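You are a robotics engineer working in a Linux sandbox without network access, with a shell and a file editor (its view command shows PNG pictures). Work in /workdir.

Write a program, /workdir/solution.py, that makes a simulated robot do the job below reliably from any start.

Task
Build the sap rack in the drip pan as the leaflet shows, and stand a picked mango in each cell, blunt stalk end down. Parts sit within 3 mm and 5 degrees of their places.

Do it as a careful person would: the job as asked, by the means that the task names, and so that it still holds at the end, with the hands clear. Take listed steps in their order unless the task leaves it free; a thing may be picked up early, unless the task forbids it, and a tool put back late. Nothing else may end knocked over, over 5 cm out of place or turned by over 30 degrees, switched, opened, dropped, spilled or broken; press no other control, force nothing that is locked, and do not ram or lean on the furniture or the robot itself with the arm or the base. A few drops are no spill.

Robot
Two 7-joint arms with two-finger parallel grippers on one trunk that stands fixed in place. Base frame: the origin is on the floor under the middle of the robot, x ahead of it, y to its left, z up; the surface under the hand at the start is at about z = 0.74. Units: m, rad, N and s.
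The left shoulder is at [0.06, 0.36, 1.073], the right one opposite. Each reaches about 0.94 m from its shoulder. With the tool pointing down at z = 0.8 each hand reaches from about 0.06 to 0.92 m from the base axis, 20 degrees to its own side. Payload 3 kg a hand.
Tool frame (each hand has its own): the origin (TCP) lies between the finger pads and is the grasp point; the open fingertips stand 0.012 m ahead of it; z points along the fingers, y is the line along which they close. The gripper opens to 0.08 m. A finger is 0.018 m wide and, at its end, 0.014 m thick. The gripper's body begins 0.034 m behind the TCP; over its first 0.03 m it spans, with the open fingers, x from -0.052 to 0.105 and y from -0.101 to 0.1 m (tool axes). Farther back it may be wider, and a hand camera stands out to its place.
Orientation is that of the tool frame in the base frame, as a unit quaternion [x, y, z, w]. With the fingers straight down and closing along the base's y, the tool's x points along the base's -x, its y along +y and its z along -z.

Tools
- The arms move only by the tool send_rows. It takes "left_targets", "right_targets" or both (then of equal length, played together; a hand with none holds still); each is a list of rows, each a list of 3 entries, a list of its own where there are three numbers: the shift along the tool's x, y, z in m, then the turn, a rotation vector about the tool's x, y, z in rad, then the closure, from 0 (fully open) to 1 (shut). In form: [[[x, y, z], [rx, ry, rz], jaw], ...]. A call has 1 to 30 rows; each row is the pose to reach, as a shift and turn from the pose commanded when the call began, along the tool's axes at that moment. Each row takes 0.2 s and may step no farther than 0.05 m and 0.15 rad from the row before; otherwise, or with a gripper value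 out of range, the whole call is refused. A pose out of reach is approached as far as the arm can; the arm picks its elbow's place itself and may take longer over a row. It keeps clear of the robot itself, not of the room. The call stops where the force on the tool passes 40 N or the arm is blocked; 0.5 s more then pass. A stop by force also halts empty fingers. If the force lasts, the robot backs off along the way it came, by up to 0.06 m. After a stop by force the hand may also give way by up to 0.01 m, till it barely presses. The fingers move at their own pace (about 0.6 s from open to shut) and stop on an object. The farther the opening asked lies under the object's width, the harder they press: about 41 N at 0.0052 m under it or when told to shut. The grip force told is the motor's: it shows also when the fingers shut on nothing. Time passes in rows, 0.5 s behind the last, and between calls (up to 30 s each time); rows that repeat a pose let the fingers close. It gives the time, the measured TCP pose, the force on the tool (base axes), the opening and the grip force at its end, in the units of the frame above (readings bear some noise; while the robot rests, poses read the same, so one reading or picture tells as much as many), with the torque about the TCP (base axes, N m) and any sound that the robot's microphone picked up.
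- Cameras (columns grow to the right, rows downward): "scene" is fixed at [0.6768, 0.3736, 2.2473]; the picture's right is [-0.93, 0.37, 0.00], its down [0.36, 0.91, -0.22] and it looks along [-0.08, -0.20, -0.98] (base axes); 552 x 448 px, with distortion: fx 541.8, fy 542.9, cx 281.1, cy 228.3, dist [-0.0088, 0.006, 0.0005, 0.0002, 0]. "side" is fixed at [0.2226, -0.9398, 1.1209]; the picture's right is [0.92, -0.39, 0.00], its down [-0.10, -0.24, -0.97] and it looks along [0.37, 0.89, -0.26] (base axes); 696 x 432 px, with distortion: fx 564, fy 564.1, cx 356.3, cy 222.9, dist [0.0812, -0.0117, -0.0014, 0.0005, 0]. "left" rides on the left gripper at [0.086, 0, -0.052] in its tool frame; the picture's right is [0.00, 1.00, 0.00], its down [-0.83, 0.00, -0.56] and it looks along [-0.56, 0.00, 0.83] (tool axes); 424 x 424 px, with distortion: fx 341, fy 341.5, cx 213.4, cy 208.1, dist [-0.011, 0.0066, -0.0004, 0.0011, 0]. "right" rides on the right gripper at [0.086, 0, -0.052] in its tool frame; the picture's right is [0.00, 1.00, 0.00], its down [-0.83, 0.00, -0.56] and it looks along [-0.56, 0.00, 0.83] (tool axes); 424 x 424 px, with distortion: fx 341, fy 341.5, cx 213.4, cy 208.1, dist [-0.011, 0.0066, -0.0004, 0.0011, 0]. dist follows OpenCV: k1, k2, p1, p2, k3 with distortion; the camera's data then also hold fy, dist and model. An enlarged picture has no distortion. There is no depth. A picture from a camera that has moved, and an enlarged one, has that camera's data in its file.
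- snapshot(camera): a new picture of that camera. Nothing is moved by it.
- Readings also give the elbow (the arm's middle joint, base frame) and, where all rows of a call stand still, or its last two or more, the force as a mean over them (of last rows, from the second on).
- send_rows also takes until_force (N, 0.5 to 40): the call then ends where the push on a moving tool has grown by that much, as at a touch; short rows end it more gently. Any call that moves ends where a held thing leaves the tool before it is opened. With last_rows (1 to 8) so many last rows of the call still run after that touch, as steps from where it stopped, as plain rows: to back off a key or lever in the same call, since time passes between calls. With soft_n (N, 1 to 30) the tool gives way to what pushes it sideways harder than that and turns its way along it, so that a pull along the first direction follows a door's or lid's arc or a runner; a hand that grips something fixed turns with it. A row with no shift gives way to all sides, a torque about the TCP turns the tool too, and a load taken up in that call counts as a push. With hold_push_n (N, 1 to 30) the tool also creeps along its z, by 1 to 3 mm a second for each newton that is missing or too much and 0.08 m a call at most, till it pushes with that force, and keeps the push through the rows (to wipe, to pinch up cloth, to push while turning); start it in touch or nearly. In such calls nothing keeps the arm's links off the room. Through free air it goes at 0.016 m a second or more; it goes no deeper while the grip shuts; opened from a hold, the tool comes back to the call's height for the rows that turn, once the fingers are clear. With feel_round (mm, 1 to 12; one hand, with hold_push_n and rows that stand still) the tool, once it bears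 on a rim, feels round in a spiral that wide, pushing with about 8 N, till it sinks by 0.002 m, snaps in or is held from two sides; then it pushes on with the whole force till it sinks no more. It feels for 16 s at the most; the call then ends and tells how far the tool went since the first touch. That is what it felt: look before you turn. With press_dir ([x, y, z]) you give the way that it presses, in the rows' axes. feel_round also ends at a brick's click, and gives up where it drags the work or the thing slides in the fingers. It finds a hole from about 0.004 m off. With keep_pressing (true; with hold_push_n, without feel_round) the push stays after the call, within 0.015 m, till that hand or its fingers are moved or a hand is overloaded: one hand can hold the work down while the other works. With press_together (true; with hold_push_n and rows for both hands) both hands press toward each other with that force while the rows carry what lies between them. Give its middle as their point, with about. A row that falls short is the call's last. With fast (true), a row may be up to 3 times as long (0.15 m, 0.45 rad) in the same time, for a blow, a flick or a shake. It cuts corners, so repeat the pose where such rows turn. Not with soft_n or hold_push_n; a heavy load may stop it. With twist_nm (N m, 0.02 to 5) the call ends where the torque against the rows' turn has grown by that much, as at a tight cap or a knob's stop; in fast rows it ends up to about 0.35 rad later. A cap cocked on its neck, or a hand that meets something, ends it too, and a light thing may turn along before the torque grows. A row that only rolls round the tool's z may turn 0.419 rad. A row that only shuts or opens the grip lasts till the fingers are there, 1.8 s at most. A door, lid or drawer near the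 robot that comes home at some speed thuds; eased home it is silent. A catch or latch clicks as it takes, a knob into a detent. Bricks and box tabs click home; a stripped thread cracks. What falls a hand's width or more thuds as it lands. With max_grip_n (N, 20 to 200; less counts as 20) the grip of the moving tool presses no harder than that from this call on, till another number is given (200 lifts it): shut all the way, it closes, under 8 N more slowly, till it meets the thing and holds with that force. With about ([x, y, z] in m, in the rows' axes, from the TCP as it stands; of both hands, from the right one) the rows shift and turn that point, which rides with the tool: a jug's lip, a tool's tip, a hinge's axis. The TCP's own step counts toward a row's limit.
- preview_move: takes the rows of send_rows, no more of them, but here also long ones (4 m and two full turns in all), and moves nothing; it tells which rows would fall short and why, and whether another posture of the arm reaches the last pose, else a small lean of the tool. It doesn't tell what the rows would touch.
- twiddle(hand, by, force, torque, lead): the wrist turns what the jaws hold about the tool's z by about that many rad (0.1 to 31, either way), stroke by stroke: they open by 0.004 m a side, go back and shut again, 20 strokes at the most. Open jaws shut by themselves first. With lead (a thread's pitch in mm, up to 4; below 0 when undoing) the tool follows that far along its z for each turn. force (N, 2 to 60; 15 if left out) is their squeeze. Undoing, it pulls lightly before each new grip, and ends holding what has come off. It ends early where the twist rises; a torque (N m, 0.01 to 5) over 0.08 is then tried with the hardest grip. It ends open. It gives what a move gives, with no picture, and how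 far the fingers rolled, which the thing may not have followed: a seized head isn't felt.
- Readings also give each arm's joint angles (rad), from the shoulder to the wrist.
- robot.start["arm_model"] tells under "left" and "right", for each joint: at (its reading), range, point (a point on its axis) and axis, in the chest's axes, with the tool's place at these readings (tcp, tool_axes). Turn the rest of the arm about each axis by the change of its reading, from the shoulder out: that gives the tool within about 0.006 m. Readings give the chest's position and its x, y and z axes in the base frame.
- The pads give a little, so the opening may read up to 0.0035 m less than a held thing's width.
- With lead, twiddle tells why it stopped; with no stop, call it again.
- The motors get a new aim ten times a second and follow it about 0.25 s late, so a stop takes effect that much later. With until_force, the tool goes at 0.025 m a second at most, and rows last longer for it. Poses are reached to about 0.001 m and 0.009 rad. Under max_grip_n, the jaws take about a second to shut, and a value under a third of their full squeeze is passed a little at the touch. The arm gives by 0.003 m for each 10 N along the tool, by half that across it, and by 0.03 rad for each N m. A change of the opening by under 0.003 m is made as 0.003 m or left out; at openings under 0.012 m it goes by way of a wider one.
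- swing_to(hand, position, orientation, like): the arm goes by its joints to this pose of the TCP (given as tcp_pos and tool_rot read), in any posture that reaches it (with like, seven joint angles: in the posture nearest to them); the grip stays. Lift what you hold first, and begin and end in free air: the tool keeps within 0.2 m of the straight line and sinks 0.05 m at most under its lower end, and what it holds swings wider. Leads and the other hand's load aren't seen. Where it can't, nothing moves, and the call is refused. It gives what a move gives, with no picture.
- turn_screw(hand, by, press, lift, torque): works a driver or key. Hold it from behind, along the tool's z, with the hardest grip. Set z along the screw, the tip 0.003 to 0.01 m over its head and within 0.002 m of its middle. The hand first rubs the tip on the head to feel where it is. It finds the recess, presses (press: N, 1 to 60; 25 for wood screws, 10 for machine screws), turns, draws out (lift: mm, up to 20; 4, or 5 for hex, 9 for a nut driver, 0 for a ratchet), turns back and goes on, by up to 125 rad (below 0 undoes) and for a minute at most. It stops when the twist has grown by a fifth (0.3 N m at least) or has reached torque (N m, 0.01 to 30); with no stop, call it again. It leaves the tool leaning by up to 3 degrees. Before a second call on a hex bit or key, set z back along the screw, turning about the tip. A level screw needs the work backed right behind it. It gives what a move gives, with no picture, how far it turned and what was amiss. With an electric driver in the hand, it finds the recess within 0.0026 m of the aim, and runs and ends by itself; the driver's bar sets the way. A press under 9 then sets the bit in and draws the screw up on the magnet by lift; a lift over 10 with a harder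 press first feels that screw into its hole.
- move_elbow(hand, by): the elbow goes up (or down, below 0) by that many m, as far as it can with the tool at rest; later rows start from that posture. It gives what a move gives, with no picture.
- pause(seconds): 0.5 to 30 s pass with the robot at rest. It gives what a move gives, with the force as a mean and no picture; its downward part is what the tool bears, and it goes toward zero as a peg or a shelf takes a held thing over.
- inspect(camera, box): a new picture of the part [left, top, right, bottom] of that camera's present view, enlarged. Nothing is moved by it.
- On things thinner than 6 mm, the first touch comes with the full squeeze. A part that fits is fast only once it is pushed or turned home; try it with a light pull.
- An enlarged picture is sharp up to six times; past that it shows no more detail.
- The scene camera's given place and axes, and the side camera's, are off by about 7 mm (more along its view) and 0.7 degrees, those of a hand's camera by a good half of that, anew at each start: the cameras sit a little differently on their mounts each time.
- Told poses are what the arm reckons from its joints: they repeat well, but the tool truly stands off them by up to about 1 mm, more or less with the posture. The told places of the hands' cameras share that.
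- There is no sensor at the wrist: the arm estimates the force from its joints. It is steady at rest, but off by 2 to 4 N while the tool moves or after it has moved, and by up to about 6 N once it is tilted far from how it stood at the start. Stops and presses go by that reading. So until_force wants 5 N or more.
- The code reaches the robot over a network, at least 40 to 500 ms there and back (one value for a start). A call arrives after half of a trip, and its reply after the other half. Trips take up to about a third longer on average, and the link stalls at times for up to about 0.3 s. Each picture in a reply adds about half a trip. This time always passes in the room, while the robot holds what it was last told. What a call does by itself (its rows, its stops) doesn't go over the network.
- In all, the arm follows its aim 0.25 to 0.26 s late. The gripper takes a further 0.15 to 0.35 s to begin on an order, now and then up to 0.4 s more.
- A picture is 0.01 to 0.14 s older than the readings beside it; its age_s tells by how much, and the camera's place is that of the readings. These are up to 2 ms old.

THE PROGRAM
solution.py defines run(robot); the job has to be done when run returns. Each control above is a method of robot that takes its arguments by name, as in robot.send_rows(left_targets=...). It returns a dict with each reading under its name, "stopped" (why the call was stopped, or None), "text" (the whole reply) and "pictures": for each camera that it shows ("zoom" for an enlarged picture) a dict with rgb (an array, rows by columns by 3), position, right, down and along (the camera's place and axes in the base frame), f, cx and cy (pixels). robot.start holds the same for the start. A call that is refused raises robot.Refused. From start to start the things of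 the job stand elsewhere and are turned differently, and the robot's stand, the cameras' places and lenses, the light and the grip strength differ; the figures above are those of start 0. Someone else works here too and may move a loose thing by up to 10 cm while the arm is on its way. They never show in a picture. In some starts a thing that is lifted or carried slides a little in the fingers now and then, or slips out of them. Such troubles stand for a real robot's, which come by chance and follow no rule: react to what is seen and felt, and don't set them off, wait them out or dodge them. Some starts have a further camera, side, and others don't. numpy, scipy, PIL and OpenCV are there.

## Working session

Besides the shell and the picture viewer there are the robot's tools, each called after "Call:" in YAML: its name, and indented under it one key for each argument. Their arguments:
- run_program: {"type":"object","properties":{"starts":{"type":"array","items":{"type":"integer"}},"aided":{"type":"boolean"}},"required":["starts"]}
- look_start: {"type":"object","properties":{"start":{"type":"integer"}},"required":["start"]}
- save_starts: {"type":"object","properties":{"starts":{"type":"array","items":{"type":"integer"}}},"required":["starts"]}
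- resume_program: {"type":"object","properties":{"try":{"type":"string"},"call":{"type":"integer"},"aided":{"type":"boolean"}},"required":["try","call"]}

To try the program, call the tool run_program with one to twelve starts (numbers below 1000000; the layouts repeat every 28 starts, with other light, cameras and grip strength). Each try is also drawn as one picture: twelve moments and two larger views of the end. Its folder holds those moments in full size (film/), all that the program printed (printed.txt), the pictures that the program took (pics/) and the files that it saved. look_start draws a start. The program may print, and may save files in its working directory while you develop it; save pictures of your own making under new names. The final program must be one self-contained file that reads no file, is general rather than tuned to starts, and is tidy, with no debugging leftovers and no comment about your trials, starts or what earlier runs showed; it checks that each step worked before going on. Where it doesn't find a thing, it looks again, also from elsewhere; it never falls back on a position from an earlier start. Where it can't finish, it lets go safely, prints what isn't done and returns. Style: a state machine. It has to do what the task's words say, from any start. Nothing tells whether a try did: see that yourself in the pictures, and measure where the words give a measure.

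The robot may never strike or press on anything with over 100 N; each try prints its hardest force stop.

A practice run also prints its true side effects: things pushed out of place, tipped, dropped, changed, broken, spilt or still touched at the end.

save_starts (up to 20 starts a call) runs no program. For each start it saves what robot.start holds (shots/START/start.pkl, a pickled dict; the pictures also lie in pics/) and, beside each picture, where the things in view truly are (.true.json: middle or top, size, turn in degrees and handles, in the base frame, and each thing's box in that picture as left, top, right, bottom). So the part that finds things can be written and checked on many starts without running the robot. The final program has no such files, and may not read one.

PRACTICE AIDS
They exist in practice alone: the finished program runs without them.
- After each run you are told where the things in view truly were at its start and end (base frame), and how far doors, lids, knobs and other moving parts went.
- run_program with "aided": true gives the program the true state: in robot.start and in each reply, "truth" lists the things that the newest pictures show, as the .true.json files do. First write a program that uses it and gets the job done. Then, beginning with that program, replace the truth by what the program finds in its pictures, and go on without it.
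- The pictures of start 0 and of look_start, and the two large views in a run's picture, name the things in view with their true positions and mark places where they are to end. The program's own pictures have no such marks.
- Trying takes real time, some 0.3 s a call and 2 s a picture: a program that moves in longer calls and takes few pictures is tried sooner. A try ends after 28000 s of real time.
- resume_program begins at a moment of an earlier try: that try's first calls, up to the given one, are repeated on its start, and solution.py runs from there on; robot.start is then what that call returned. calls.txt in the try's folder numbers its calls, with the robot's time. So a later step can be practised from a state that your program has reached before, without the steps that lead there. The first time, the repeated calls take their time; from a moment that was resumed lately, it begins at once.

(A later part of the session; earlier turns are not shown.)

View /workdir/runs/070_start225/film.png

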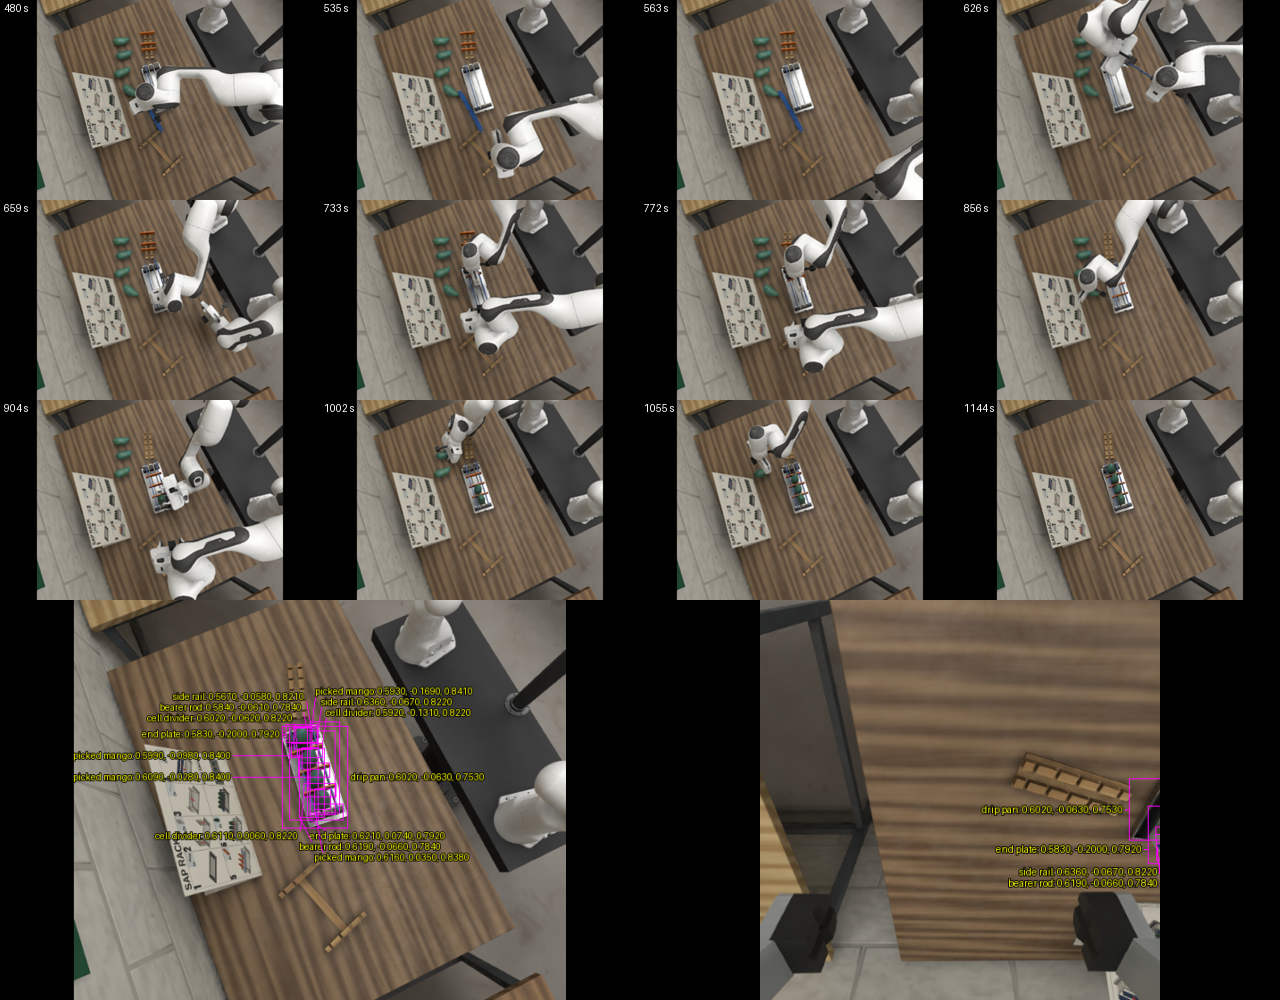

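```bash
cd /workdir && sed -n 1,330p src/f_job.py
```

```text
# ---------------------------------------------------------------- the job

CERTAIN, SURE, UNSURE, FAINT = 0.55, 0.45, 0.3, 0.15    # shares of a thing's outline that a fit has confirmed
IN_STORE = leeway(2, 0.5, 0.3, 1.5, 0.3, 0.5)
IN_RACK = leeway(2, 2, 3, 2, 2, 2)
IN_PLACE = leeway(0.7, 0.7, 0.7, 0.5, 0.5, 0.5)
IN_SLOTS = leeway(0.01, 0.3, 3, 0.01, 2, 0.1)
LYING = leeway(10, 10, 0.5, 0.2, 0.5, 8)
ANYHOW = leeway(5, 5, 5, 10, 10, 10)
UNMOVED = leeway(1.5, 1.5, 0.4, 0.1, 0.1, 0.4)
IN_HAND = {MANGO: leeway(3, 1, 3, 3, 5, 3), ROD: leeway(2, 0.15, 1, 0.01, 2, 0.2)}
BY_ITS_EDGES = leeway(2, 2, 2, 3, 2, 5)
FLAT_IN_HAND = leeway(2, 0.15, 2, 0.3, 2, 0.2)


def seat_of(body):
    """The number of the seat that a thing in the pan's frame sits well in, or None."""
    for seat, frame in enumerate(body.kind.seats):
        middle = body.kind.corners.mean(axis=0)
        off = apply(body.frame, middle) - apply(frame, middle)
        along, across = (body.frame[:3, :2] * frame[:3, :2]).sum(axis=0)
        if body.kind is MANGO:
            sits = abs(off[:2]).max() < 18 * MM and abs(off[2]) < 12 * MM and along > np.cos(28 * DEG)
        elif body.kind is ROD:
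            sits = np.linalg.norm(off) < 4.5 * MM and abs(along) > np.cos(1.4 * DEG)
        else:
            sits = np.linalg.norm(off) < 3 * MM and min(abs(along), abs(across)) > np.cos(4.5 * DEG)
        if sits:
            return seat
    return None


class State(Enum):
    SURVEY = auto()
    CALIBRATE = auto()
    TAKE_STOCK = auto()
    CHOOSE = auto()
    APPROACH = auto()
    GRASP = auto()
    DRAG = auto()
    HAND_OVER = auto()
    CARRY = auto()
    INSERT = auto()
    LAY_DOWN = auto()
    RELEASE = auto()
    CHECK = auto()
    INSPECT = auto()
    RECOVER = auto()
    FINISH = auto()
    DONE = auto()


class Job:
    """The state machine. Each state is the method of its name and gives the next state."""
    MOST_SETBACKS, MOST_PLANS = 12, 60

    def __init__(self, robot):
        self.arms = Link(robot).arms
        self.room = Room(self.arms)
        self.plan = self.backdrop = None
        self.views = []
        self.doubtful = []      # loose things that the rack may wall in
        self.amiss = []         # parts that sit badly under others
        self.calibrated = self.watching = False
        self.setbacks = self.plans = self.failed_inserts = 0

    def run(self):
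        state = State.SURVEY
        while state is not State.DONE:
            try:
                state = getattr(self, state.name.lower())()
            except Setback as setback:
                print(f"{state.name.lower()}: {setback}")
                self.setbacks += 1
                state = State.RECOVER if self.setbacks <= self.MOST_SETBACKS else State.FINISH

    @property
    def pan(self):
        return self.room.pan

    @property
    def free_arms(self):
        return [arm for arm in self.arms if not arm.riders]

    def take_turn(self, arm):
        """Get the other arm out of this one's way. If this one hems it in, this one makes room first."""
        try:
            self.room.park(arm.other)
        except NoWay:
            self.room.park(arm)
            self.room.park(arm.other)

    # ------------------------------------------------------------ finding things

    def survey(self):
        """Look the table over from above, from other places after each setback, and find what stands on it."""
        self.views = []
        wander = 0.04 * np.sin(self.setbacks * np.array([2.0, 1.3, 0]))
        spots = [(0.45, 0.36), (0.72, 0.36), (0.72, 0.1), (0.45, 0.1)]
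        if len(self.free_arms) == 1:
            spots += [(0.45, -0.16), (0.72, -0.16)]
        for arm in self.free_arms[::-1]:
            self.take_turn(arm)
            arm.set_opening(arm.WIDE if self.calibrated else arm.HALF_OPEN)
            tools = [arm.aim(turn(y=12 * DEG) @ POINT_DOWN, wander + (x, arm.side * y, TABLE), 0.56) for x, y in spots]
            views = [arm.look() for tool in tools if self.room.visit(arm, [tool])]
            if not views:
                raise Setback(f"the {arm.name} camera can't be brought over the table")
            if not self.calibrated:
                arm.cast = colour_cast([view.picture for view in views])
                for view in views:
                    view.classify()
                find_mount(views)
            self.views += views
        if self.calibrated:
            return State.TAKE_STOCK
        self.room.bodies, table = [], TableMap(self.views)
        for kind in FIXTURES:
            self.find_fixture(kind, table)
        return State.CALIBRATE

    def best_views(self, body, count=2):
        def off_centre(view):
            return np.linalg.norm(view.project(body.corners)[0] - view.centre + (0, 40), axis=1).max()

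        return sorted(self.views, key=off_centre)[:count]

    def lock_on(self, body, views):
        """Fit a thing that is roughly placed on the table. Its parallel edges can be mistaken for each other."""
        search(body, nearby(body, 15 * MM, 6 * DEG, 3 * MM), views, self.room.bodies)
        starts = [body.frame @ shift(x * MM) for x in ((0, -6, 6) if body.kind is PAN else (0,))]
        return best_fit(body, ON_TABLE, starts, views, self.room.bodies)

    def find_fixture(self, kind, table):
        """Find the pan, the leaflet or a store with its parts, anywhere on the table."""
        body = Body(kind, np.eye(4))
        body.riders = [Body(part, frame, body) for part, frame in STORES.get(kind, ())]
        yaws = np.arange(*{PAN: (0, 180), LEAFLET: (-120, -60)}.get(kind, (0, 360)), 3) * DEG
        results = []
        for x, y, yaw in table.find(*FOOTPRINTS[kind], 3, yaws, apart=0.02):
            body.frame = level(x, y, TABLE, yaw)
            results.append((self.lock_on(body, self.best_views(body)), body.frame))
        share, body.frame = max(results, key=lambda result: result[0], default=(0, body.frame))
        if share < UNSURE:
            raise Setback(f"the {kind.name} was not found")
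        self.room.bodies += [body] + body.riders

    def calibrate(self):
        """Find how each camera sits on its hand, from all round the parts that wait near it."""
        stores = self.room.all(STAND) + self.room.all(REST)
        for arm in self.arms:
            self.take_turn(arm)
            store = max(stores, key=lambda body: arm.side * body.pose[1, 3])
            views = []
            for roll in (-70, 0, 70):
                tools = [arm.aim(turn(z=(roll + extra) * DEG) @ turn(y=12 * DEG) @ POINT_DOWN,
                                 store.pose[:3, 3] + 0.04 * UP, 0.3) for extra in (0, -0.4 * roll)]
                if any(self.room.visit(arm, [tool]) for tool in tools):
                    views.append(arm.look())
            if not views:
                raise Setback(f"the {arm.name} camera can't be brought over the {store.kind.name}")
            for reaches in (COARSE, ROUGH, ROUGH, ROUGH):
                search(store, nearby(store, 8 * MM, 2 * DEG, 2 * MM), views, self.room.bodies)
                if fit({store: ON_TABLE}, views, self.room.bodies, reaches, calibrate=True)[store] > 0.7:
                    break
            views += [view for view in self.views if view.arm is arm]
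            shares = fit({store: ON_TABLE, self.pan: ON_TABLE}, views, self.room.bodies, calibrate=True)
            if shares[store] < SURE:
                raise Setback(f"the {arm.name} camera could not be calibrated")
        self.calibrated = True
        return State.TAKE_STOCK

    def take_stock(self):
        """Find everything in the survey's views: where it was before or, failing that, where it can have got to."""
        room, table = self.room, TableMap(self.views)
        for kind in FIXTURES:
            self.follow_fixture(*room.all(kind))
        rack_views = self.close_views(self.pan)
        self.examine_rack(rack_views)
        for body in [body for kind in LEAFLET_ORDER for body in room.loose(kind)]:
            if body.base is None or (body.base not in self.arms + [self.pan]
                                     and self.find_in_slot(body, self.best_views(body)) < SURE):
                room.forget(body)
        self.find_in_rack(rack_views)
        self.find_mangoes(table, (0,))
        for kind in filter(room.missing, PARTS):
            self.find_parts(kind, rack_views + self.close_views(room.store_of(kind)))
        self.find_mangoes(table, (0.09, 0.06, 0.03))
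        self.doubtful = [body for kind in LEAFLET_ORDER for body in room.loose(kind)]
        return State.CHOOSE

    def follow_fixture(self, body):
        """Find a thing again that may have been pushed aside. An empty store can't be told from the table."""
        if not body.pieces():
            return
        before = body.frame
        results = [(self.lock_on(body, self.best_views(body)), body.frame)]
        if results[0][0] < SURE:
            body.frame = before
            search(body, nearby(body, 0.13, 45 * DEG, 8 * MM), self.best_views(body), self.room.bodies)
            results.append((self.lock_on(body, self.best_views(body)), body.frame))
        share, body.frame = max(results, key=lambda result: result[0])
        if share < UNSURE:
            body.frame = before
            if body.kind not in STORES:
                raise Setback(f"the {body.kind.name} was not found")

    def find_in_slot(self, body, views):
        """Measure a part in its slot of a store, and give the share."""
        places = slid(body, body.pose, 45 * MM, 0, 0) if body.kind is ROD else rocked(body)
        return trace(body, IN_STORE, places, views, self.room.bodies)

    def find_parts(self, kind, close_views):
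        """Find missing parts in the slots of their store or, with more proof, wherever they have fallen."""
        room, leaflet = self.room, self.room.all(LEAFLET)[0]
        while room.missing(kind):
            found = []
            for frame in room.empty_slots(kind):
                body = Body(kind, frame, room.store_of(kind))
                share = self.find_in_slot(body, self.best_views(body) + close_views)
                if share > SURE:
                    found.append((share + 0.1, body))
            views = self.views + close_views
            for frame in (RodHunt(views, room.bodies) if kind is ROD else Hunt(kind, views, room.bodies)).best():
                body = Body(kind, frame)
                share = fit({body: ANYHOW}, self.best_views(body) + close_views, room.bodies)[body]
                body.frame = shift(z=max(TABLE - body.corners[:, 2].min(), 0)) @ body.frame
                if (share > (UNSURE if kind is ROD else CERTAIN)
                        and distances(body.middle[None], 0, leaflet.slabs, floor=0) > 0.01):
                    found.append((share, body))
            if not found:
                return
            room.add(max(found, key=lambda result: result[0])[1])

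    def find_in_rack(self, views):
        """Find what has fallen into a seat of the step at hand."""
        room = self.room
        for kind in room.steps_left()[:1]:
            for seat in room.free_seats(kind):
                body = Body(kind, kind.seats[seat], self.pan)
                needed = SURE if kind is MANGO else CERTAIN
                if room.missing(kind) and self.review(body, views) > needed and room.is_new(body):
                    room.add(body)

    def find_in_cell(self, mango, views):
        """Measure a mango in the rack; if that leaves doubt, try it every way round in its cell. Gives the share."""
        scene = self.room.bodies
        share = fit({mango: ANYHOW}, views, scene)[mango]
        if share < 0.8:
            starts, seat = [mango.frame], min(MANGO.seats, key=lambda frame: gap(frame, mango.frame)[0])
            for angle in range(0, 360, 45):
                mango.frame = shift(z=-4 * MM) @ spun(seat, angle * DEG)
                search(mango, leaning(mango), views, scene)
                starts.append(mango.frame)
            share = best_fit(mango, ANYHOW, starts, views, scene)
        return share

    def find_mangoes(self, table, rises):
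        """Find the mangoes that lie on the table or, having fallen on something, so far above it."""
        footprint, height = FOOTPRINTS[MANGO]
        for rise in rises:
            for x, y, yaw in table.find(footprint, height + rise, 12, np.arange(0, 180, 10) * DEG):
                body = Body(MANGO, shift(z=rise) @ lying_mango(x, y, yaw, False))
                if (self.room.missing(MANGO) and self.room.clearance(body) > 10 * MM
                        and self.identify(body, self.best_views(body), tilted=rise > 0) > SURE
                        and self.room.clearance(body) > 18 * MM):
                    self.room.add(body)

    def identify(self, mango, views, tilted=False):
        """Find which way round a mango lies, near where it is thought to be. Gives the share."""
        scene, start, starts = self.room.bodies, mango.frame, []
        for end, flipped in product((0, np.pi), (False, True)):
            mango.frame = lying_mango(*start[:2, 3], heading(start) + end, flipped)
            frames, shifts, blur = nearby(mango, 24 * MM, 45 * DEG, 4 * MM)
            if tilted:
                frames = [pose(frame[:3, :3], start[:3, 3]) @ turn(y=pitch)
                          for frame in frames[::3] for pitch in span(75 * DEG, 15 * DEG)]
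                shifts = grid(*[span(18 * MM, 6 * MM)] * 3)
            search(mango, (frames, shifts, blur), views, scene)
            starts.append(mango.frame)
        return best_fit(mango, ANYHOW if tilted else LYING, starts, views, scene)

    def close_views(self, body):
        """Views of the pan or a store from over each of its two sides, by the hand that is free and nearest."""
        arm = max(self.free_arms, key=lambda arm: arm.side * body.pose[1, 3])
        self.take_turn(arm)
        arm.set_opening(arm.WIDE)
        return [arm.look() for side in (-1, 1) if self.room.overlook(arm, body, side)]

    def examine_rack(self, views):
        """Measure the pan and what is in it, but for the rods that were seen to go in: they hardly show."""
        room, self.amiss = self.room, []
        if not views or self.lock_on(self.pan, views) < SURE:
            raise Setback("the drip pan is not seen where it was")
        for body in [body for body in self.pan.riders if body.kind is not ROD or body.seat is None]:
            seat, frame = body.seat, body.frame
            gone = self.review(body, views) < (CERTAIN if seat is None else FAINT)
            if seat is not None and room.locked(body.kind):
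                if gone or body.seat is None:
                    self.amiss.append(body)
                body.seat, body.frame = seat, frame
            elif gone:
                room.forget(body)

    def review(self, body, views):
        """Measure a thing in the rack, and give the share. Only a clear sight changes what is thought of it."""
        before, scene = body.frame, self.room.bodies
        if body.kind is MANGO:
            share = self.find_in_cell(body, views)
        elif body.kind is ROD:
            share = trace(body, IN_SLOTS, slid(body, body.pose, 0, 35 * MM, 13 * DEG), views, scene)
        else:
            share = trace(body, IN_RACK, slid(body, body.pose, 15 * MM, 20 * MM, 9 * DEG), views, scene)
        if share <= SURE:
            body.frame = before
        elif body.seat is None or body.kind not in FLAT_PARTS or self.has_moved(body, before, views):
            body.seat = seat_of(body)
        if body.seat is not None and body.kind is not MANGO:
            body.frame = body.kind.seats[body.seat]
        return share

    def has_moved(self, body, before, views):
        """Whether a part's new frame fits clearly better than its old one. Seen edge on, it fits anywhere."""
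        others = [other for other in self.room.bodies if other is not body]
        old, new = (fit({probe: IN_PLACE}, views, others, FINE)[probe]
                    for probe in (Body(body.kind, frame, body.base) for frame in (before, body.frame)))
        return new > old + 0.08

    def confirm(self, body, freedom, views):
        """Fit a thing to new pictures; it has to be about where it was thought to be."""
```

```bash
cd /workdir && sed -n 330,640p src/f_job.py
```

```text
        """Fit a thing to new pictures; it has to be about where it was thought to be."""
        before = body.frame
        if fit({body: freedom}, views, self.room.bodies)[body] < (UNSURE + SURE) / 2:
            body.frame = before
            raise Setback(f"the {body.kind.name} is not where it was")
        for view in views:
            view.told = view.tool

    # ------------------------------------------------------------ planning

    def choose(self):
        """Plan the next step of the leaflet; but first deal with what is held, has fallen or would be walled in."""
        room, self.plan = self.room, None
        self.plans += 1
        kinds = room.steps_left()
        if not kinds:
            return State.INSPECT
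        if self.plans > self.MOST_PLANS:
            return State.FINISH
        for body in [body for arm in self.arms for body in arm.riders]:
            if body.kind is kinds[0] and self.failed_inserts < 2:
                self.plan = room.next_move(body.kind)
            self.plan = (self.plan or room.detour(body, room.free_seats(body.kind))
                         or room.plan(body, room.spare_places(body)))
            if not self.plan and body.kind not in FLAT_PARTS:
                raise Setback(f"there is no way to put the {body.kind.name} down")
            return State.CARRY if self.plan else State.HAND_OVER
        fallen = sorted((body for kind in PARTS for body in room.all(kind) if body.base is None),
                        key=lambda body: -body.middle[2])
        self.plan = next(filter(None, map(room.rescue, fallen)), None)
        if self.plan:
            return State.APPROACH
        if not room.loose(kinds[0]):
            raise Setback(f"one {kinds[0].name} is missing")
        self.doubtful = [body for body in self.doubtful if body.kind in kinds[1:]
                         and room.cost_to_seat(body, room.free_seats(body.kind)) > 2 * AWKWARD]
        detours = (room.detour(body, room.free_seats(body.kind)) for body in self.doubtful)
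        self.plan = next(filter(None, detours), None) or room.next_move(kinds[0])
        if not self.plan:
            raise Setback(f"there is no way to bring the next {kinds[0].name} to the rack")
        return State.APPROACH

    # ------------------------------------------------------------ taking a thing

    def approach(self):
        """Come down over the thing, measuring it on the way. If it lies otherwise than planned, plan anew."""
        arm, body, grip = self.plan.arm, self.plan.body, self.plan.grip
        planned = body.pose
        self.take_turn(arm)
        arm.set_opening(grip.width + grip.play)
        self.room.travel(arm, self.plan.over_thing)
        for height in (HOVER, 0.05):
            arm.glide(grip.on(body, height))
            self.measure_target(body, [arm.look((body.base or body).corners)])
            distance, angle = gap(planned, body.pose)
            if distance > 10 * MM or angle > 10 * DEG or not arm.reaches(grip.on(body)):
                arm.glide(shift(z=HOVER - height) @ arm.pose)
                return State.CHOOSE
        return State.GRASP if grip.width else State.DRAG

    def measure_target(self, body, views):
        """Measure the thing that is about to be taken, with as much leeway as its place gives it."""
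        scene = self.room.bodies
        if body.base:
            self.confirm(body.base, ON_TABLE, views)
        if body.kind is ROD:
            if body.base is not self.pan:   # in the rack, it shows no more from above than the slots tell
                fit({body: IN_STORE}, views, scene, FINE)
        elif body.base and body.base is not self.pan:
            if self.find_in_slot(body, views) < CERTAIN:
                raise Setback(f"the {body.kind.name} is not in its slot")
        elif body.kind in FLAT_PARTS:
            self.confirm(body, IN_RACK if body.base else ANYHOW, views)
        elif body.base or body.pose[2, 3] > TABLE + 0.03:
            self.confirm(body, ANYHOW, views)
        else:
            if body.kind is MANGO and fit({body: LYING}, views, scene)[body] < 0.7:
                self.identify(body, views)
            self.confirm(body, LYING, views)

    def grasp(self):
        """Close the fingers on the thing and lift it straight out."""
        arm, body, grip = self.plan.arm, self.plan.body, self.plan.grip
        tool, lifted, near, high = (grip.on(body, height) for height in (0, 0.025, 0.04, HOVER))
        arm.settle(near)
        arm.glide(tool, 5 * MM, until_force=TOUCH)
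        arm.settle(tool)
        arm.take(body, grip)
        self.failed_inserts = 0
        arm.glide(lifted, 5 * MM, until_force=2 * TOUCH)
        arm.glide(high)
        return State.CARRY if self.plan.goal else State.HAND_OVER

    def drag(self):
        """Press the shut fingertips on a fallen part, draw it out into the open and look where it has got to."""
        arm, body, grip = self.plan.arm, self.plan.body, self.plan.grip
        arm.glide(grip.on(body, 0.02))
        if not arm.line(grip.on(body, -0.01), 2.5 * MM, until_force=TOUCH):
            raise Setback(f"the fingertips did not meet the {body.kind.name}")
        arm.line(self.plan.goal.pose @ inverse(body.pose) @ arm.pose, 4 * MM, hold_push_n=TOUCH)
        arm.glide(shift(z=HOVER) @ arm.pose)
        return State.SURVEY

    def hand_over(self):
        """Pass a part that can't be put anywhere as it is held to the other hand, which takes it by its faces."""
        (body,) = [body for arm in self.arms for body in arm.riders]
        giver, taker, grip = body.base, body.base.other, self.room.second_grip(body)
        self.take_turn(giver)
        taker.set_opening(grip.width + 2 * grip.play)
        self.room.meet(body, grip)
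        for back in (HOVER, 0.05):
            taker.glide(grip.on(body) @ shift(z=-back), 0.01)
            places = slid(body, giver.pose, 10 * MM, 5 * MM, 30 * DEG)
            if not giver.holds or trace(body, BY_ITS_EDGES, places, [taker.look()], self.room.bodies) < UNSURE:
                raise Setback(f"the {body.kind.name} is not seen in the {giver.name} hand")
        taker.settle(grip.on(body) @ shift(z=-0.03))
        taker.glide(grip.on(body), 5 * MM, until_force=TOUCH)
        taker.take(body, grip)
        self.failed_inserts = 0
        self.withdraw(giver)
        return State.CHOOSE

    # ------------------------------------------------------------ placing it

    def tool_at_goal(self, height=0.0):
        return shift(z=height) @ self.plan.goal.pose @ inverse(self.plan.body.frame)

    def look_at_load(self):
        """Pictures of the thing in the hand and of its goal, from that hand and from the watching one."""
        arm, body, goal = self.plan.arm, self.plan.body, self.plan.goal
        views = [arm.look()]
        if self.watching:
            views.append(arm.other.look(np.r_[body.corners, apply(goal.pose, body.kind.corners)], 0.04))
        return views

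    def telling(self, views):
        """A rod mirrors what is round it: its outline shows only in how it changes the watcher's picture."""
        if self.plan.body.kind is not ROD:
            return views
        return [view.changes(self.backdrop) for view in views if view.arm is not self.plan.arm]

    def keep_hold(self):
        """See that the load is still between the fingers."""
        arm, body = self.plan.arm, self.plan.body
        if not arm.holds:
            raise Setback(f"the {body.kind.name} has slipped out of the fingers")
        if body.kind is MANGO:
            arm.tighten()

    def measure_load(self):
        """Find how the thing lies in the fingers, and where its goal is."""
        arm, body, goal = self.plan.arm, self.plan.body, self.plan.goal
        self.keep_hold()
        views = self.look_at_load()
        if goal.base.pieces() and (self.watching or body.kind is not MANGO):
            self.confirm(goal.base, UNMOVED, views)
        views = self.telling(views)
        load = Body(GRIPPED_MANGO if body.kind is MANGO else body.kind, body.frame, arm)
        scene = [other for other in self.room.bodies if other is not body]
        places = slid(load, arm.pose, 20 * MM, 15 * MM, (81 if body.kind is MANGO else 45) * DEG)
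        if views and trace(load, IN_HAND.get(body.kind, FLAT_IN_HAND), places, views, scene) > UNSURE:
            body.frame = load.frame

    def carry(self):
        """Bring the thing over its goal. If it has shifted in the fingers, plan anew."""
        arm, body, goal = self.plan.arm, self.plan.body, self.plan.goal
        self.keep_hold()
        self.take_turn(arm)
        self.room.travel(arm, self.plan.over_goal)
        arm.glide(self.tool_at_goal(HOVER))
        if goal.base is None:
            return State.LAY_DOWN
        self.watching = self.room.watch(arm, apply(goal.pose, body.kind.corners).mean(axis=0))
        if body.kind is ROD:
            self.backdrop = self.look_at_load()[-1]
            return State.INSERT
        self.measure_load()
        distance, angle = gap(inverse(body.frame), self.plan.grip.frame)
        return State.CHOOSE if distance > 5 * MM or angle > 5 * DEG else State.INSERT

    def insert(self):
        """Lower the thing into its place; where it lands on an edge, try again a little aside."""
        arm, body, goal = self.plan.arm, self.plan.body, self.plan.goal
        entry = body.kind.entry
        self.failed_inserts += 1
        for aside in (0, 1, -1, 2, -2):
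            arm.glide(self.tool_at_goal(entry + 8 * MM))
            self.measure_load()
            place = goal.pose @ shift(aside * MM * (body.kind is not MANGO))
            arm.settle(shift(z=entry + 4 * MM) @ place @ inverse(body.frame))
            way = [place @ step for step in body.kind.way_in if goal.base is self.pan]
            if all(map(self.lower, way + [shift(z=-0.7 * MM) @ place])):
                return State.RELEASE
            arm.glide(shift(z=0.01) @ arm.pose, 5 * MM)
        raise Setback(f"the {body.kind.name} does not go into its place")

    def lower(self, place):
        """Lead the load to this pose till it meets something. Gives whether it got down far enough."""
        arm, body = self.plan.arm, self.plan.body
        arm.line(place @ inverse(body.frame), 2.5 * MM, until_force=TOUCH)
        return body.pose[2, 3] - place[2, 3] < (7 if body.kind is MANGO else 2.7) * MM

    def lay_down(self):
        """Lower a mango onto the table. If it hangs tilted, the table turns it back between the fingers."""
        arm, tool = self.plan.arm, self.tool_at_goal()
        self.keep_hold()
        arm.line(shift(z=-2 * MM) @ tool, 5 * MM, until_force=TOUCH)
        if gap(arm.pose, tool)[0] > 16 * MM:
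            raise Setback("the mango does not come to lie on the table")
        return State.RELEASE

    def release(self):
        """Open the fingers and draw them straight up."""
        arm, body, goal = self.plan.arm, self.plan.body, self.plan.goal
        body.rebase(goal.base)
        body.seat = goal.seat
        self.doubtful = [other for other in self.doubtful if other is not body]
        if goal.seat is None or body.kind is not MANGO:
            body.pose = goal.resting
        arm.set_opening(arm.opening + 0.01)
        arm.glide(shift(z=0.04) @ arm.pose, 5 * MM, until_force=TOUCH)
        arm.glide(shift(z=HOVER - 0.04) @ arm.pose)
        return State.CHECK if goal.base is self.pan else State.CHOOSE

    def check(self):
        """See that the thing sits in its seat. If it sits badly, it counts as loose and is taken again."""
        arm, body = self.plan.arm, self.plan.body
        views = self.look_at_load()
        self.take_turn(arm)
        if self.room.overlook(arm, self.pan):
            views.insert(0, arm.look())
        self.confirm(self.pan, UNMOVED, views)
        views = self.telling(views)
        if views and self.review(body, views) < UNSURE:
            body.seat = None
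            raise Setback(f"the {body.kind.name} is not seen in its place")
        return State.CHOOSE

    # ------------------------------------------------------------ trouble and the end

    def inspect(self):
        """See that all still sits as it should."""
        self.examine_rack(self.close_views(self.pan))
        if any(self.room.missing(kind) for kind in LEAFLET_ORDER):
            raise Setback("something has left the rack")
        return State.CHOOSE if self.room.steps_left() else State.FINISH

    def recover(self):
        """Back away from the trouble, so as to look at everything anew."""
        if self.plan:
            self.plan.arm.grudges += [(posture, 2) for posture in (self.plan.over_thing, self.plan.over_goal)
                                      if posture is not None]
            self.plan = None
        for arm in self.arms:
            self.withdraw(arm)
        return State.SURVEY

    def withdraw(self, arm):
        """Forget a load that is gone, let go of anything else, and get clear of the other hand and the things."""
        if arm.riders and not arm.holds:
            self.room.forget(*arm.riders)
        if not arm.riders and arm.squeeze > 1.5:
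            arm.set_opening(arm.opening + 0.01)
        if not arm.riders and gap(arm.pose, arm.other.pose)[0] < 1.2 * HOVER:
            arm.line(arm.pose @ shift(z=-HOVER), 0.01, until_force=2 * TOUCH)
        rise = TABLE + 0.24 - arm.pose[2, 3]
        if rise > 0.01:
            arm.line(shift(z=min(rise, HOVER)) @ arm.pose, 0.01, until_force=2 * TOUCH)

    def set_down(self, arm, body):
        """Let go of a load once it rests on something: in a spare place, or anywhere on the table."""
        room = self.room
        self.take_turn(arm)
        plan = room.plan(body, room.spare_places(body))
        spare = [shift(z=HOVER) @ plan.goal.pose @ inverse(body.frame)] if plan else []
        anywhere = [pose(arm.pose[:3, :3], (x, y, TABLE + 2 * HOVER)) for x, y in room.free_spots(body)]
        any(room.visit(arm, tools) for tools in (spare, anywhere) if tools)
        drop = body.corners[:, 2].min() - TABLE + 0.02
        if not arm.line(shift(z=-drop) @ arm.pose, 5 * MM, until_force=TOUCH):
            raise Setback(f"there is nothing to set the {body.kind.name} down on")
        body.rebase(None)
        self.withdraw(arm)

    def finish(self):
        """Leave the hands empty and clear, and tell what is not done."""
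        for arm in self.arms:
            with suppress(Setback):
                self.withdraw(arm)
                for body in list(arm.riders):
                    self.set_down(arm, body)
        for arm in self.arms:
            with suppress(Setback):
                self.room.park(arm)
        undone = [kind.name for kind in LEAFLET_ORDER for _ in self.room.free_seats(kind)]
        undone += [body.kind.name for body in self.amiss]
        if undone:
            print(f"Not seen in place: {', '.join(undone)}.")
        else:
            print("The rack is built and the mangoes stand in it.")
        return State.DONE


def run(robot):
    Job(robot).run()
```

```bash
cd /workdir && grep -n "rescue left side rail" runs/070_start225/debug.txt; awk '/rescue left side rail/{f=1} f' runs/070_start225/debug.txt | cut -c1-170 | head -60; tail -2 runs/070_start225/debug.txt; cat dev/w2.py
```

```text
86:[40] NOTE rescue left side rail cost 1.2
[40] NOTE rescue left side rail cost 1.2
[40] == approach cpu 45s real 65s
[42] left at [ 299.8  579.7 1179.7] F [ 1.6  0.2 -0.6] w 0.0425 g 0.0
[45] fit61 side rail share 0.81 moved [-0.43 -1.07 -0.21  0.22 -0.25  0.05] at [693.35  58.75 740.96] 94.9
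[47] fit62 side rail share 0.99 moved [-0.99  0.76  0.04  0.08 -0.06 -0.16] at [692.93  57.71 741.53] 94.8
[47] == grasp cpu 45s real 71s
[51] left at [697.3 168.9 756.8] F [ 0.3 -0.8  0.7] w 0.0425 g 0.1
[55] left at [696.2 169.2 757.1] F [ 0.6 -1.3 -0.2] w 0.0044 g 38.9
[56] left at [697.  168.1 781.2] F [ 1.1  0.4 -0.4] w 0.0044 g 39.0
[57] == hand_over cpu 45s real 76s
[58] right at [ 299.8 -580.5 1180.1] F [ 0.1 -0.3 -1.4] w 0.0252 g 0.0
[65] fit63 side rail share 0.99 moved [-1.05 -1.19 -0.99 -0.35 -0.34  0.34] at [ 481.04   -0.25 1059.03] 120.2
[67] fit64 side rail share 0.98 moved [ 0.1   0.05 -0.18  0.2   0.15  0.03] at [ 481.01   -0.31 1058.87] 120.3
[71] right at [ 508.5  -35.2 1086.2] F [ 1.4 -0.3  1. ] w 0.0252 g 0.1
[72] right at [ 508.8  -35.2 1085.7] F [1.1 0.2 1.5] w 0.0044 g 38.8
[73] left at [ 428.1   97.4 1074.5] F [0.9 0.5 0.3] w 0.0144 g 0.1
[74] left at [ 457.4  114.  1200.3] F [0.5 1.  1.2] w 0.0144 g 0.1
[74] == choose cpu 47s real 90s
[74] plan right side rail seat 1 cost 0.4 lean 36 x -44 camx 0.8 az -90 [ 0.68  0.63  0.05  1.44 -0.42  1.59 -0.6 ]
[74] == carry cpu 47s real 90s
[79] left at [ 299.7  579.7 1179.9] F [-0.5 -0.7  0.5] w 0.0799 g 0.0
[83] fit65 drip pan share 0.79 moved [ 0.39  0.04  0.16  0.05  0.08 -0.01] at [601.68 -62.63 739.91] 82.3
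[83] fit66 side rail share 0.97 moved [ 0.39  0.02 -1.38 -0.02 -0.55  0.01] at [568.59 -58.85 932.68] -97.5
[83] == insert cpu 48s real 101s
[86] fit67 drip pan share 0.87 moved [-0.09  0.06 -0.11 -0.02 -0.   -0.08] at [601.6  -62.71 739.8 ] 82.3
[86] fit68 side rail share 0.81 moved [ 0.03  0.01  0.34 -0.03 -0.09  0.05] at [567.03 -57.73 848.2 ] -97.6
[90] right at [573.7 -14.1 833.3] F [ 0.9 -0.7  0.5] w 0.0044 g 39.8
[90] == release cpu 49s real 106s
[91] right at [573.4 -14.  833.1] F [ 1.4 -1.5  1.7] w 0.0144 g 0.1
[92] right at [573.5 -13.8 872.8] F [ 1.2 -1.1  0.1] w 0.0144 g 0.0
[93] == check cpu 49s real 108s
[99] fit69 drip pan share 0.85 moved [-0.36  0.52  0.03 -0.11 -0.01 -0.06] at [601.04 -63.   739.84] 82.2
[99] fit70 side rail share 0.95 moved [-0.04  0.33 -0.53  0.46  0.06 -0.01] at [567.34 -58.16 803.38] -97.8
[99] fit71 side rail share 0.98 moved [-0.04  0.24 -0.39  0.35  0.04 -0.01] at [567.25 -58.15 803.52] -97.8
[99] fit72 side rail share 0.98 moved [-0.    0.01 -0.01  0.01  0.01  0.  ] at [567.35 -58.16 803.36] -97.8
[99] == choose cpu 50s real 112s
[99] plan right cell divider seat 0 cost 0.3 lean 0 x 0 camx -1.0 az 0 [ 0.33  0.22  0.07  2.08 -0.02  0.85  0.56]
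[99] == approach cpu 58s real 120s
[100] right at [ 552.3  -86.5 1007.3] F [ 0.7 -0.4  0.3] w 0.0144 g 0.1
[103] fit73 plate stand share 0.88 moved [ 1.06 -0.51 -0.21  0.06  0.04 -0.17] at [ 526.24 -375.89  740.33] -19.1
[103] fit74 cell divider share 1.00 moved [-0.19 -0.12 -0.03 -0.38 -0.    0.04] at [ 540.23 -335.61  748.4 ] -19.0
[105] fit75 plate stand share 0.84 moved [ 0.21  0.23  0.16  0.02 -0.01  0.07] at [ 526.52 -375.75  740.48] -19.0
[105] fit76 cell divider share 1.00 moved [-0.24 -0.43 -0.06 -0.81  0.02 -0.03] at [ 540.1  -335.78  748.5 ] -18.9
[105] == grasp cpu 59s real 124s
[109] right at [ 540.4 -336.1  776.1] F [0.3 0.4 0.2] w 0.0144 g 0.1
[113] right at [ 541.  -336.4  775.8] F [ 0.3  0.5 -1. ] w 0.0044 g 38.9
[114] right at [ 539.7 -335.9  800.9] F [ 0.  -0.3  0. ] w 0.0044 g 38.6
[115] == carry cpu 59s real 128s
[118] left at [ 300.   580.  1180.3] F [ 0.8 -0.4 -0.1] w 0.0799 g 0.2
[121] fit77 drip pan share 0.76 moved [-0.1  -0.09 -0.02 -0.05 -0.03  0.11] at [601.11 -63.11 739.81] 82.3
[121] fit78 cell divider share 0.98 moved [-0.25 -0.01  0.24  0.09 -0.38  0.06] at [ 592.35 -129.43  934.84] -7.5
[121] == insert cpu 60s real 135s
[124] fit79 drip pan share 0.71 moved [ 0.11 -0.53 -0.45 -0.05 -0.11  0.01] at [601.66 -63.08 739.36] 82.3
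[124] fit80 cell divider share 0.98 moved [-0.09  0.01  0.14 -0.02  0.    0.02] at [ 591.72 -131.49  847.58] -7.5
[128] right at [ 593.3 -131.4  831.2] F [ 0.5 -0.9 -0.5] w 0.0044 g 38.9
[128] == release cpu 61s real 140s
[129] right at [ 593.3 -131.8  830.5] F [ 0.1 -0.2  0.8] w 0.0144 g 0.0
[130] right at [ 593.  -132.1  870.7] F [ 0.1 -1.  -0.2] w 0.0144 g 0.1
[131] == check cpu 61s real 142s
[136] fit81 drip pan share 0.87 moved [-0.49  0.06  0.44  0.01 -0.01 -0.1 ] at [601.53 -63.56 739.81] 82.2
[378] SEAT mango 0 [-3.59 -3.75 -3.31] [7.01 8.84]
[378] == finish cpu 114s real 343s
import sys; sys.path.insert(0, '/workdir/dev')
from w1 import *
job, b = scene225(); room = job.room
b.frame = shift(0.693, 0.0585, 0.7418) @ turn(z=95 * DEG) @ turn(x=45 * DEG)
print('middle', b.middle / MM)
p = room.rescue(b); print(p and (p.arm.name, p.cost, p.grip.on(b).round(3), p.grip.play))
for kind in (RAIL, DIVIDER):
    for up in (0, np.pi):
        c = Body(kind, shift(0.5, 0, 0.8) @ turn(x=0.7 + up)); out = []
        for g in righting_grips(c):
            arm = job.arms[1]; arm.link.readings = {**arm.link.readings, 'left_gripper_width': 0.005}
            d = Body(kind, inverse(g.frame), arm)
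            try: s = room.second_grip(d); out.append(f'{g.frame[0,3]/MM:.0f}->{s.frame[0,3]/MM:.0f}/{np.degrees(np.arcsin(s.frame[0,2])):.0f}')
            except Setback: out.append(f'{g.frame[0,3]/MM:.0f}->none')
        print(kind.name, round(up), *out)
```

```bash
cd /workdir && cat dev/sab.py; cat src/d_arm.py | sed -n 95,301p
```

```text
# ---- practice only: drop parts on purpose
_S = dict(todo=None)
_carry0 = Job.carry
def _carry(self):
    arm, body, plan = self.plan.arm, self.plan.body, self.plan
    if _S['todo'] is None:
        st = arm.link.robot.start
        _S['rng'] = rng = np.random.default_rng(int(abs(st['left_tcp_pos'][0] + st['right_tcp_pos'][1]) * 1e4) + int(st['pictures']['left']['rgb'].sum()) + SAB_SEED)
        _S['todo'] = {k: [int(rng.integers(len(k.seats))), rng.choice(SAB_MODES)] for k in SAB_KINDS}
    t, rng = _S['todo'].get(body.kind), _S['rng']
    if t and plan.goal.seat is not None and len(body.kind.seats) - len(self.room.free_seats(body.kind)) == t[0]:
        del _S['todo'][body.kind]
        _say('NOTE SABOTAGE', body.kind.name, t[1])
        if t[1] == 'store':
            arm.glide(shift(z=-rng.uniform(0, 0.07)) @ arm.pose @ shift(y=rng.uniform(-7, 7) * MM))
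        else:
            self.take_turn(arm)
            stops = self.room.route(arm, plan.over_goal)
            if t[1] == 'way':
                q = np.array([arm.joints] + stops); f = rng.uniform(0.25, 0.85) * (len(q) - 1); i = int(f)
                stops = stops[:i] + [q[i] + (q[i + 1] - q[i]) * (f - i)]
            for q in stops: arm.swing(q)
            if t[1] == 'goal': arm.glide(shift(z=-rng.uniform(0, 0.05)) @ arm.pose @ shift(y=rng.uniform(-4, 4) * MM))
        c = arm.closure
        arm.set_opening(arm.opening + 0.016); arm.set_opening(arm.WIDE * (1 - c))
        T = [t for t in arm.link.robot.snapshot(camera='scene').get('truth', []) if t['name'].split()[-1] == body.kind.name.split()[-1]]
        _say('NOTE lies', [(np.round(np.array(t['centre']) / MM).astype(int).tolist(), t['tilt']) for t in T])
    return _carry0(self)
Job.carry = _carry
    """A step did not work out."""


class NoWay(Setback):
    """A move could not even begin."""


class Arm:
    """One arm with its gripper and camera. `link` holds the robot and its latest readings."""
    MOUNT = shift(0.086, 0, -0.052) @ turn(y=-34.2 * DEG) @ turn(z=90 * DEG)
    WIDE, HALF_OPEN = 0.08, 0.05

    def __init__(self, link, name):
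        self.link, self.name = link, name
        self.side = 1 if name == "left" else -1
        start = link.robot.start
        self.chain = Chain(start["arm_model"][name], np.array(start["chest position"]))
        self.shoulder = self.chain.points[1]
        self.lens = start["pictures"][name]
        self.mount, self.cast = self.MOUNT, np.zeros(2)
        self.closure = self.load_width = 0.0
        self.riders = []
        self.grudges = []
        self.rest = self.chain.solve((shift(0.3, self.side * 0.58, TABLE + 0.44) @ POINT_DOWN)[None])[0][0]
        self.parked = self.bulk(self.rest)

    @property
    def other(self):
        return next(arm for arm in self.link.arms if arm is not self)

    def read(self, key):
        return np.array(self.link.readings[f"{self.name}_{key}"])

    @property
    def pose(self):
        return pose(Rotation.from_quat(self.read("tool_rot")).as_matrix(), self.read("tcp_pos"))

    @property
    def joints(self):
        return self.read("joint angles")

    @property
    def opening(self):
        return float(self.read("gripper_width"))

    @property
    def squeeze(self):
        return float(self.read("grip_force"))

    def links(self, joints):
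        """Centres and radii of balls that fill the forearm, for each posture."""
        _, axes, points = self.chain.forward(joints)
        elbow, wrist, hinge = points[:, 3], points[:, 5], axes[:, 5]
        centres = [elbow + (wrist - elbow) * f for f in np.linspace(0, 0.8, 6)]
        centres += [wrist - self.side * hinge * across - (wrist - elbow) * back
                    for across, back in ((0, 0), (0.07, 0), (0.07, 0.2), (0.05, 0.4))]
        return np.stack(centres, axis=1), np.array([0.075] * 3 + [0.06] * 3 + [0.058] * 4)

    def balls(self, joints, opening, load=()):
        """The same for the forearm, the hand and its load."""
        tools, (links, radii) = self.chain.forward(joints)[0], self.links(joints)
        carried = np.concatenate([hand_balls(opening, self.side), np.reshape(load, (-1, 4))])
        centres = np.einsum("nij,kj->nki", tools[:, :3, :3], carried[:, :3]) + tools[:, None, :3, 3]
        return np.concatenate([centres, links], axis=1), np.r_[carried[:, 3], radii]

    def bulk(self, joints):
        """Balls round the arm in a posture, wide enough for the robot to let the other arm near them."""
        (tool,), _, (points,) = self.chain.forward(joints[None])
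        elbow, wrist = points[3], points[5]
        return [ball(*point / MM, radius) for point, radius in (
            (self.shoulder, 205), (self.shoulder - 0.2 * UP, 150), (elbow, 150), ((elbow + wrist) / 2, 130),
            (wrist, 130), (apply(tool, (0, 0, -0.06)), 130))]

    def reluctance(self, postures):
        """A cost for postures like those that have led to trouble; half of it if only the wrist differs."""
        return sum(cost / 2 * (abs(postures - joints)[:, :count].max(axis=1) < 0.3)
                   for joints, cost in self.grudges for count in (4, 7))

    def reaches(self, tool):
        return np.isfinite(self.chain.solve(tool[None])[1][0])

    def load(self):
        return [(*apply(body.frame, row[:3]), row[3]) for body in self.riders for row in body.kind.balls]

    def send(self, steps, **options):
        """Send shifts and turns as rows. Gives why they were stopped, or None."""
        rows = [[list(map(float, step[:3])), list(map(float, step[3:])), self.closure] for step in steps]
        return self.link.call("send_rows", **{f"{self.name}_targets": rows}, **options)["stopped"]

    def line(self, target, step=0.025, **options):
        """Move the tool straight to the target. Gives why it was stopped, or None."""
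        while True:
            way = to_vector(inverse(self.pose) @ target)
            count = int(max(np.linalg.norm(way[:3]) / step, np.linalg.norm(way[3:]) / 0.1)) + 1
            stopped = self.send([way * i / count for i in range(1, min(count, 30) + 1)], **options)
            if stopped or count <= 30:
                return stopped

    def glide(self, target, step=0.025, **options):
        """Move straight through free air. A stop that leaves no force behind was noise in the reading."""
        force = self.read("force")
        for _ in range(3):
            stopped = self.line(target, step, **options)
            if gap(self.pose, target)[0] < 3 * MM:
                return
            if stopped and np.linalg.norm(self.read("force") - force) > 5:
                break
        raise Setback(f"the {self.name} hand did not get to its goal: {stopped or 'it fell short'}")

    def settle(self, target):
        """Take up what is left of the way to a near target."""
        for _ in range(3):
            distance, angle = gap(self.pose, target)
            if distance < 0.35 * MM and angle < 0.2 * DEG:
                break
            self.glide(target, 0.01)

    def swing(self, joints, halvings=2):
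        """Go to a posture by the joints; in shorter legs if the robot finds no way."""
        tool = self.chain.forward(joints[None])[0][0]
        try:
            reply = self.link.call("swing_to", hand=self.name, position=tool[:3, 3].tolist(),
                                   orientation=Rotation.from_matrix(tool[:3, :3]).as_quat().tolist(),
                                   like=joints.tolist())
        except NoWay:
            if not halvings or abs(joints - self.joints).max() < 0.2:
                raise
            self.swing((self.joints + joints) / 2, halvings - 1)
            self.swing(joints, halvings - 1)
            return
        if reply["stopped"]:
            raise Setback(f"the {self.name} arm was stopped: {reply['stopped']}")

    def set_opening(self, width, **options):
        self.closure = float(np.clip(1 - width / self.WIDE, 0, 1))
        self.send(np.zeros((2, 6)), **options)

    def close_gently(self, width):
        """Take a soft thing with about 10 N. The fingers close in one go: a bare touch can make them snatch."""
        self.set_opening(width - 6.1 * MM, max_grip_n=20)
        self.tighten()

    def tighten(self):
        """Make a gentle grip that is too loose a little firmer, by the least steps that the gripper makes."""
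        for _ in range(3):
            if self.squeeze < 6.5:
                self.set_opening(self.WIDE * (1 - self.closure) - (3.1 + (self.squeeze < 1.5)) * MM)

    def take(self, body, grip):
        """Close the fingers on a thing, which then rides with the hand."""
        self.load_width = grip.width
        if body.kind is MANGO:
            self.close_gently(grip.width)
        else:
            self.set_opening(0, max_grip_n=45)
        if not self.holds:
            raise Setback(f"the fingers missed the {body.kind.name}")
        body.rebase(self)
        body.frame = inverse(grip.frame)

    @property
    def holds(self):
        """Whether the fingers press on something as wide as what they took."""
        return self.squeeze > 1.5 and abs(self.opening - self.load_width) < 0.2 * self.load_width + 1.5 * MM

    def aim(self, rotation, point, distance):
        """The tool pose with this orientation whose camera sees the point clear of the fingers."""
        seen_at = apply(self.mount, unit(np.array([0, -0.1, 1])) * distance)
        return pose(rotation[:3, :3], point - rotation[:3, :3] @ seen_at)

    def look(self, points=None, margin=0.012):
        """A picture of the whole view, or enlarged on the points."""
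        size = np.array(self.lens["rgb"].shape[1::-1])
        low, high = np.zeros(2), size
        if points is not None:
            local = apply(inverse(self.pose @ self.mount), points)
            depth = np.maximum(local[:, 2:], 0.03)
            pixels = local[:, :2] / depth * self.lens["f"] + (self.lens["cx"], self.lens["cy"])
            border = margin * self.lens["f"] / depth
            low, high = np.clip((pixels - border).min(0), 0, size), np.clip((pixels + border).max(0), 0, size)
        half = max((high - low).max(), size.max() / 5) / 2
        middle = np.clip((low + high) / 2, half, size - half)
        box = [int(round(v)) for v in (*(middle - half), *(middle + half))]
        reply = self.link.call("inspect", camera=self.name, box=box)
        return View(next(iter(reply["pictures"].values())), self)


class Link:
    """The robot and its latest readings."""

    def __init__(self, robot):
        self.robot, self.readings = robot, robot.start
        self.arms = [Arm(self, "right"), Arm(self, "left")]

    def call(self, control, **arguments):
        """Use a control and keep its readings. A refusal or a lost load is a setback."""
        try:
            reply = getattr(self.robot, control)(**arguments)
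        except self.robot.Refused as refusal:
            raise NoWay(f"{control} was refused: {refusal}") from refusal
        if "left_tcp_pos" in reply:
            self.readings = reply
        if "left the tool" in (reply.get("stopped") or ""):
            raise Setback("a thing has slipped out of the fingers")
        return reply
```

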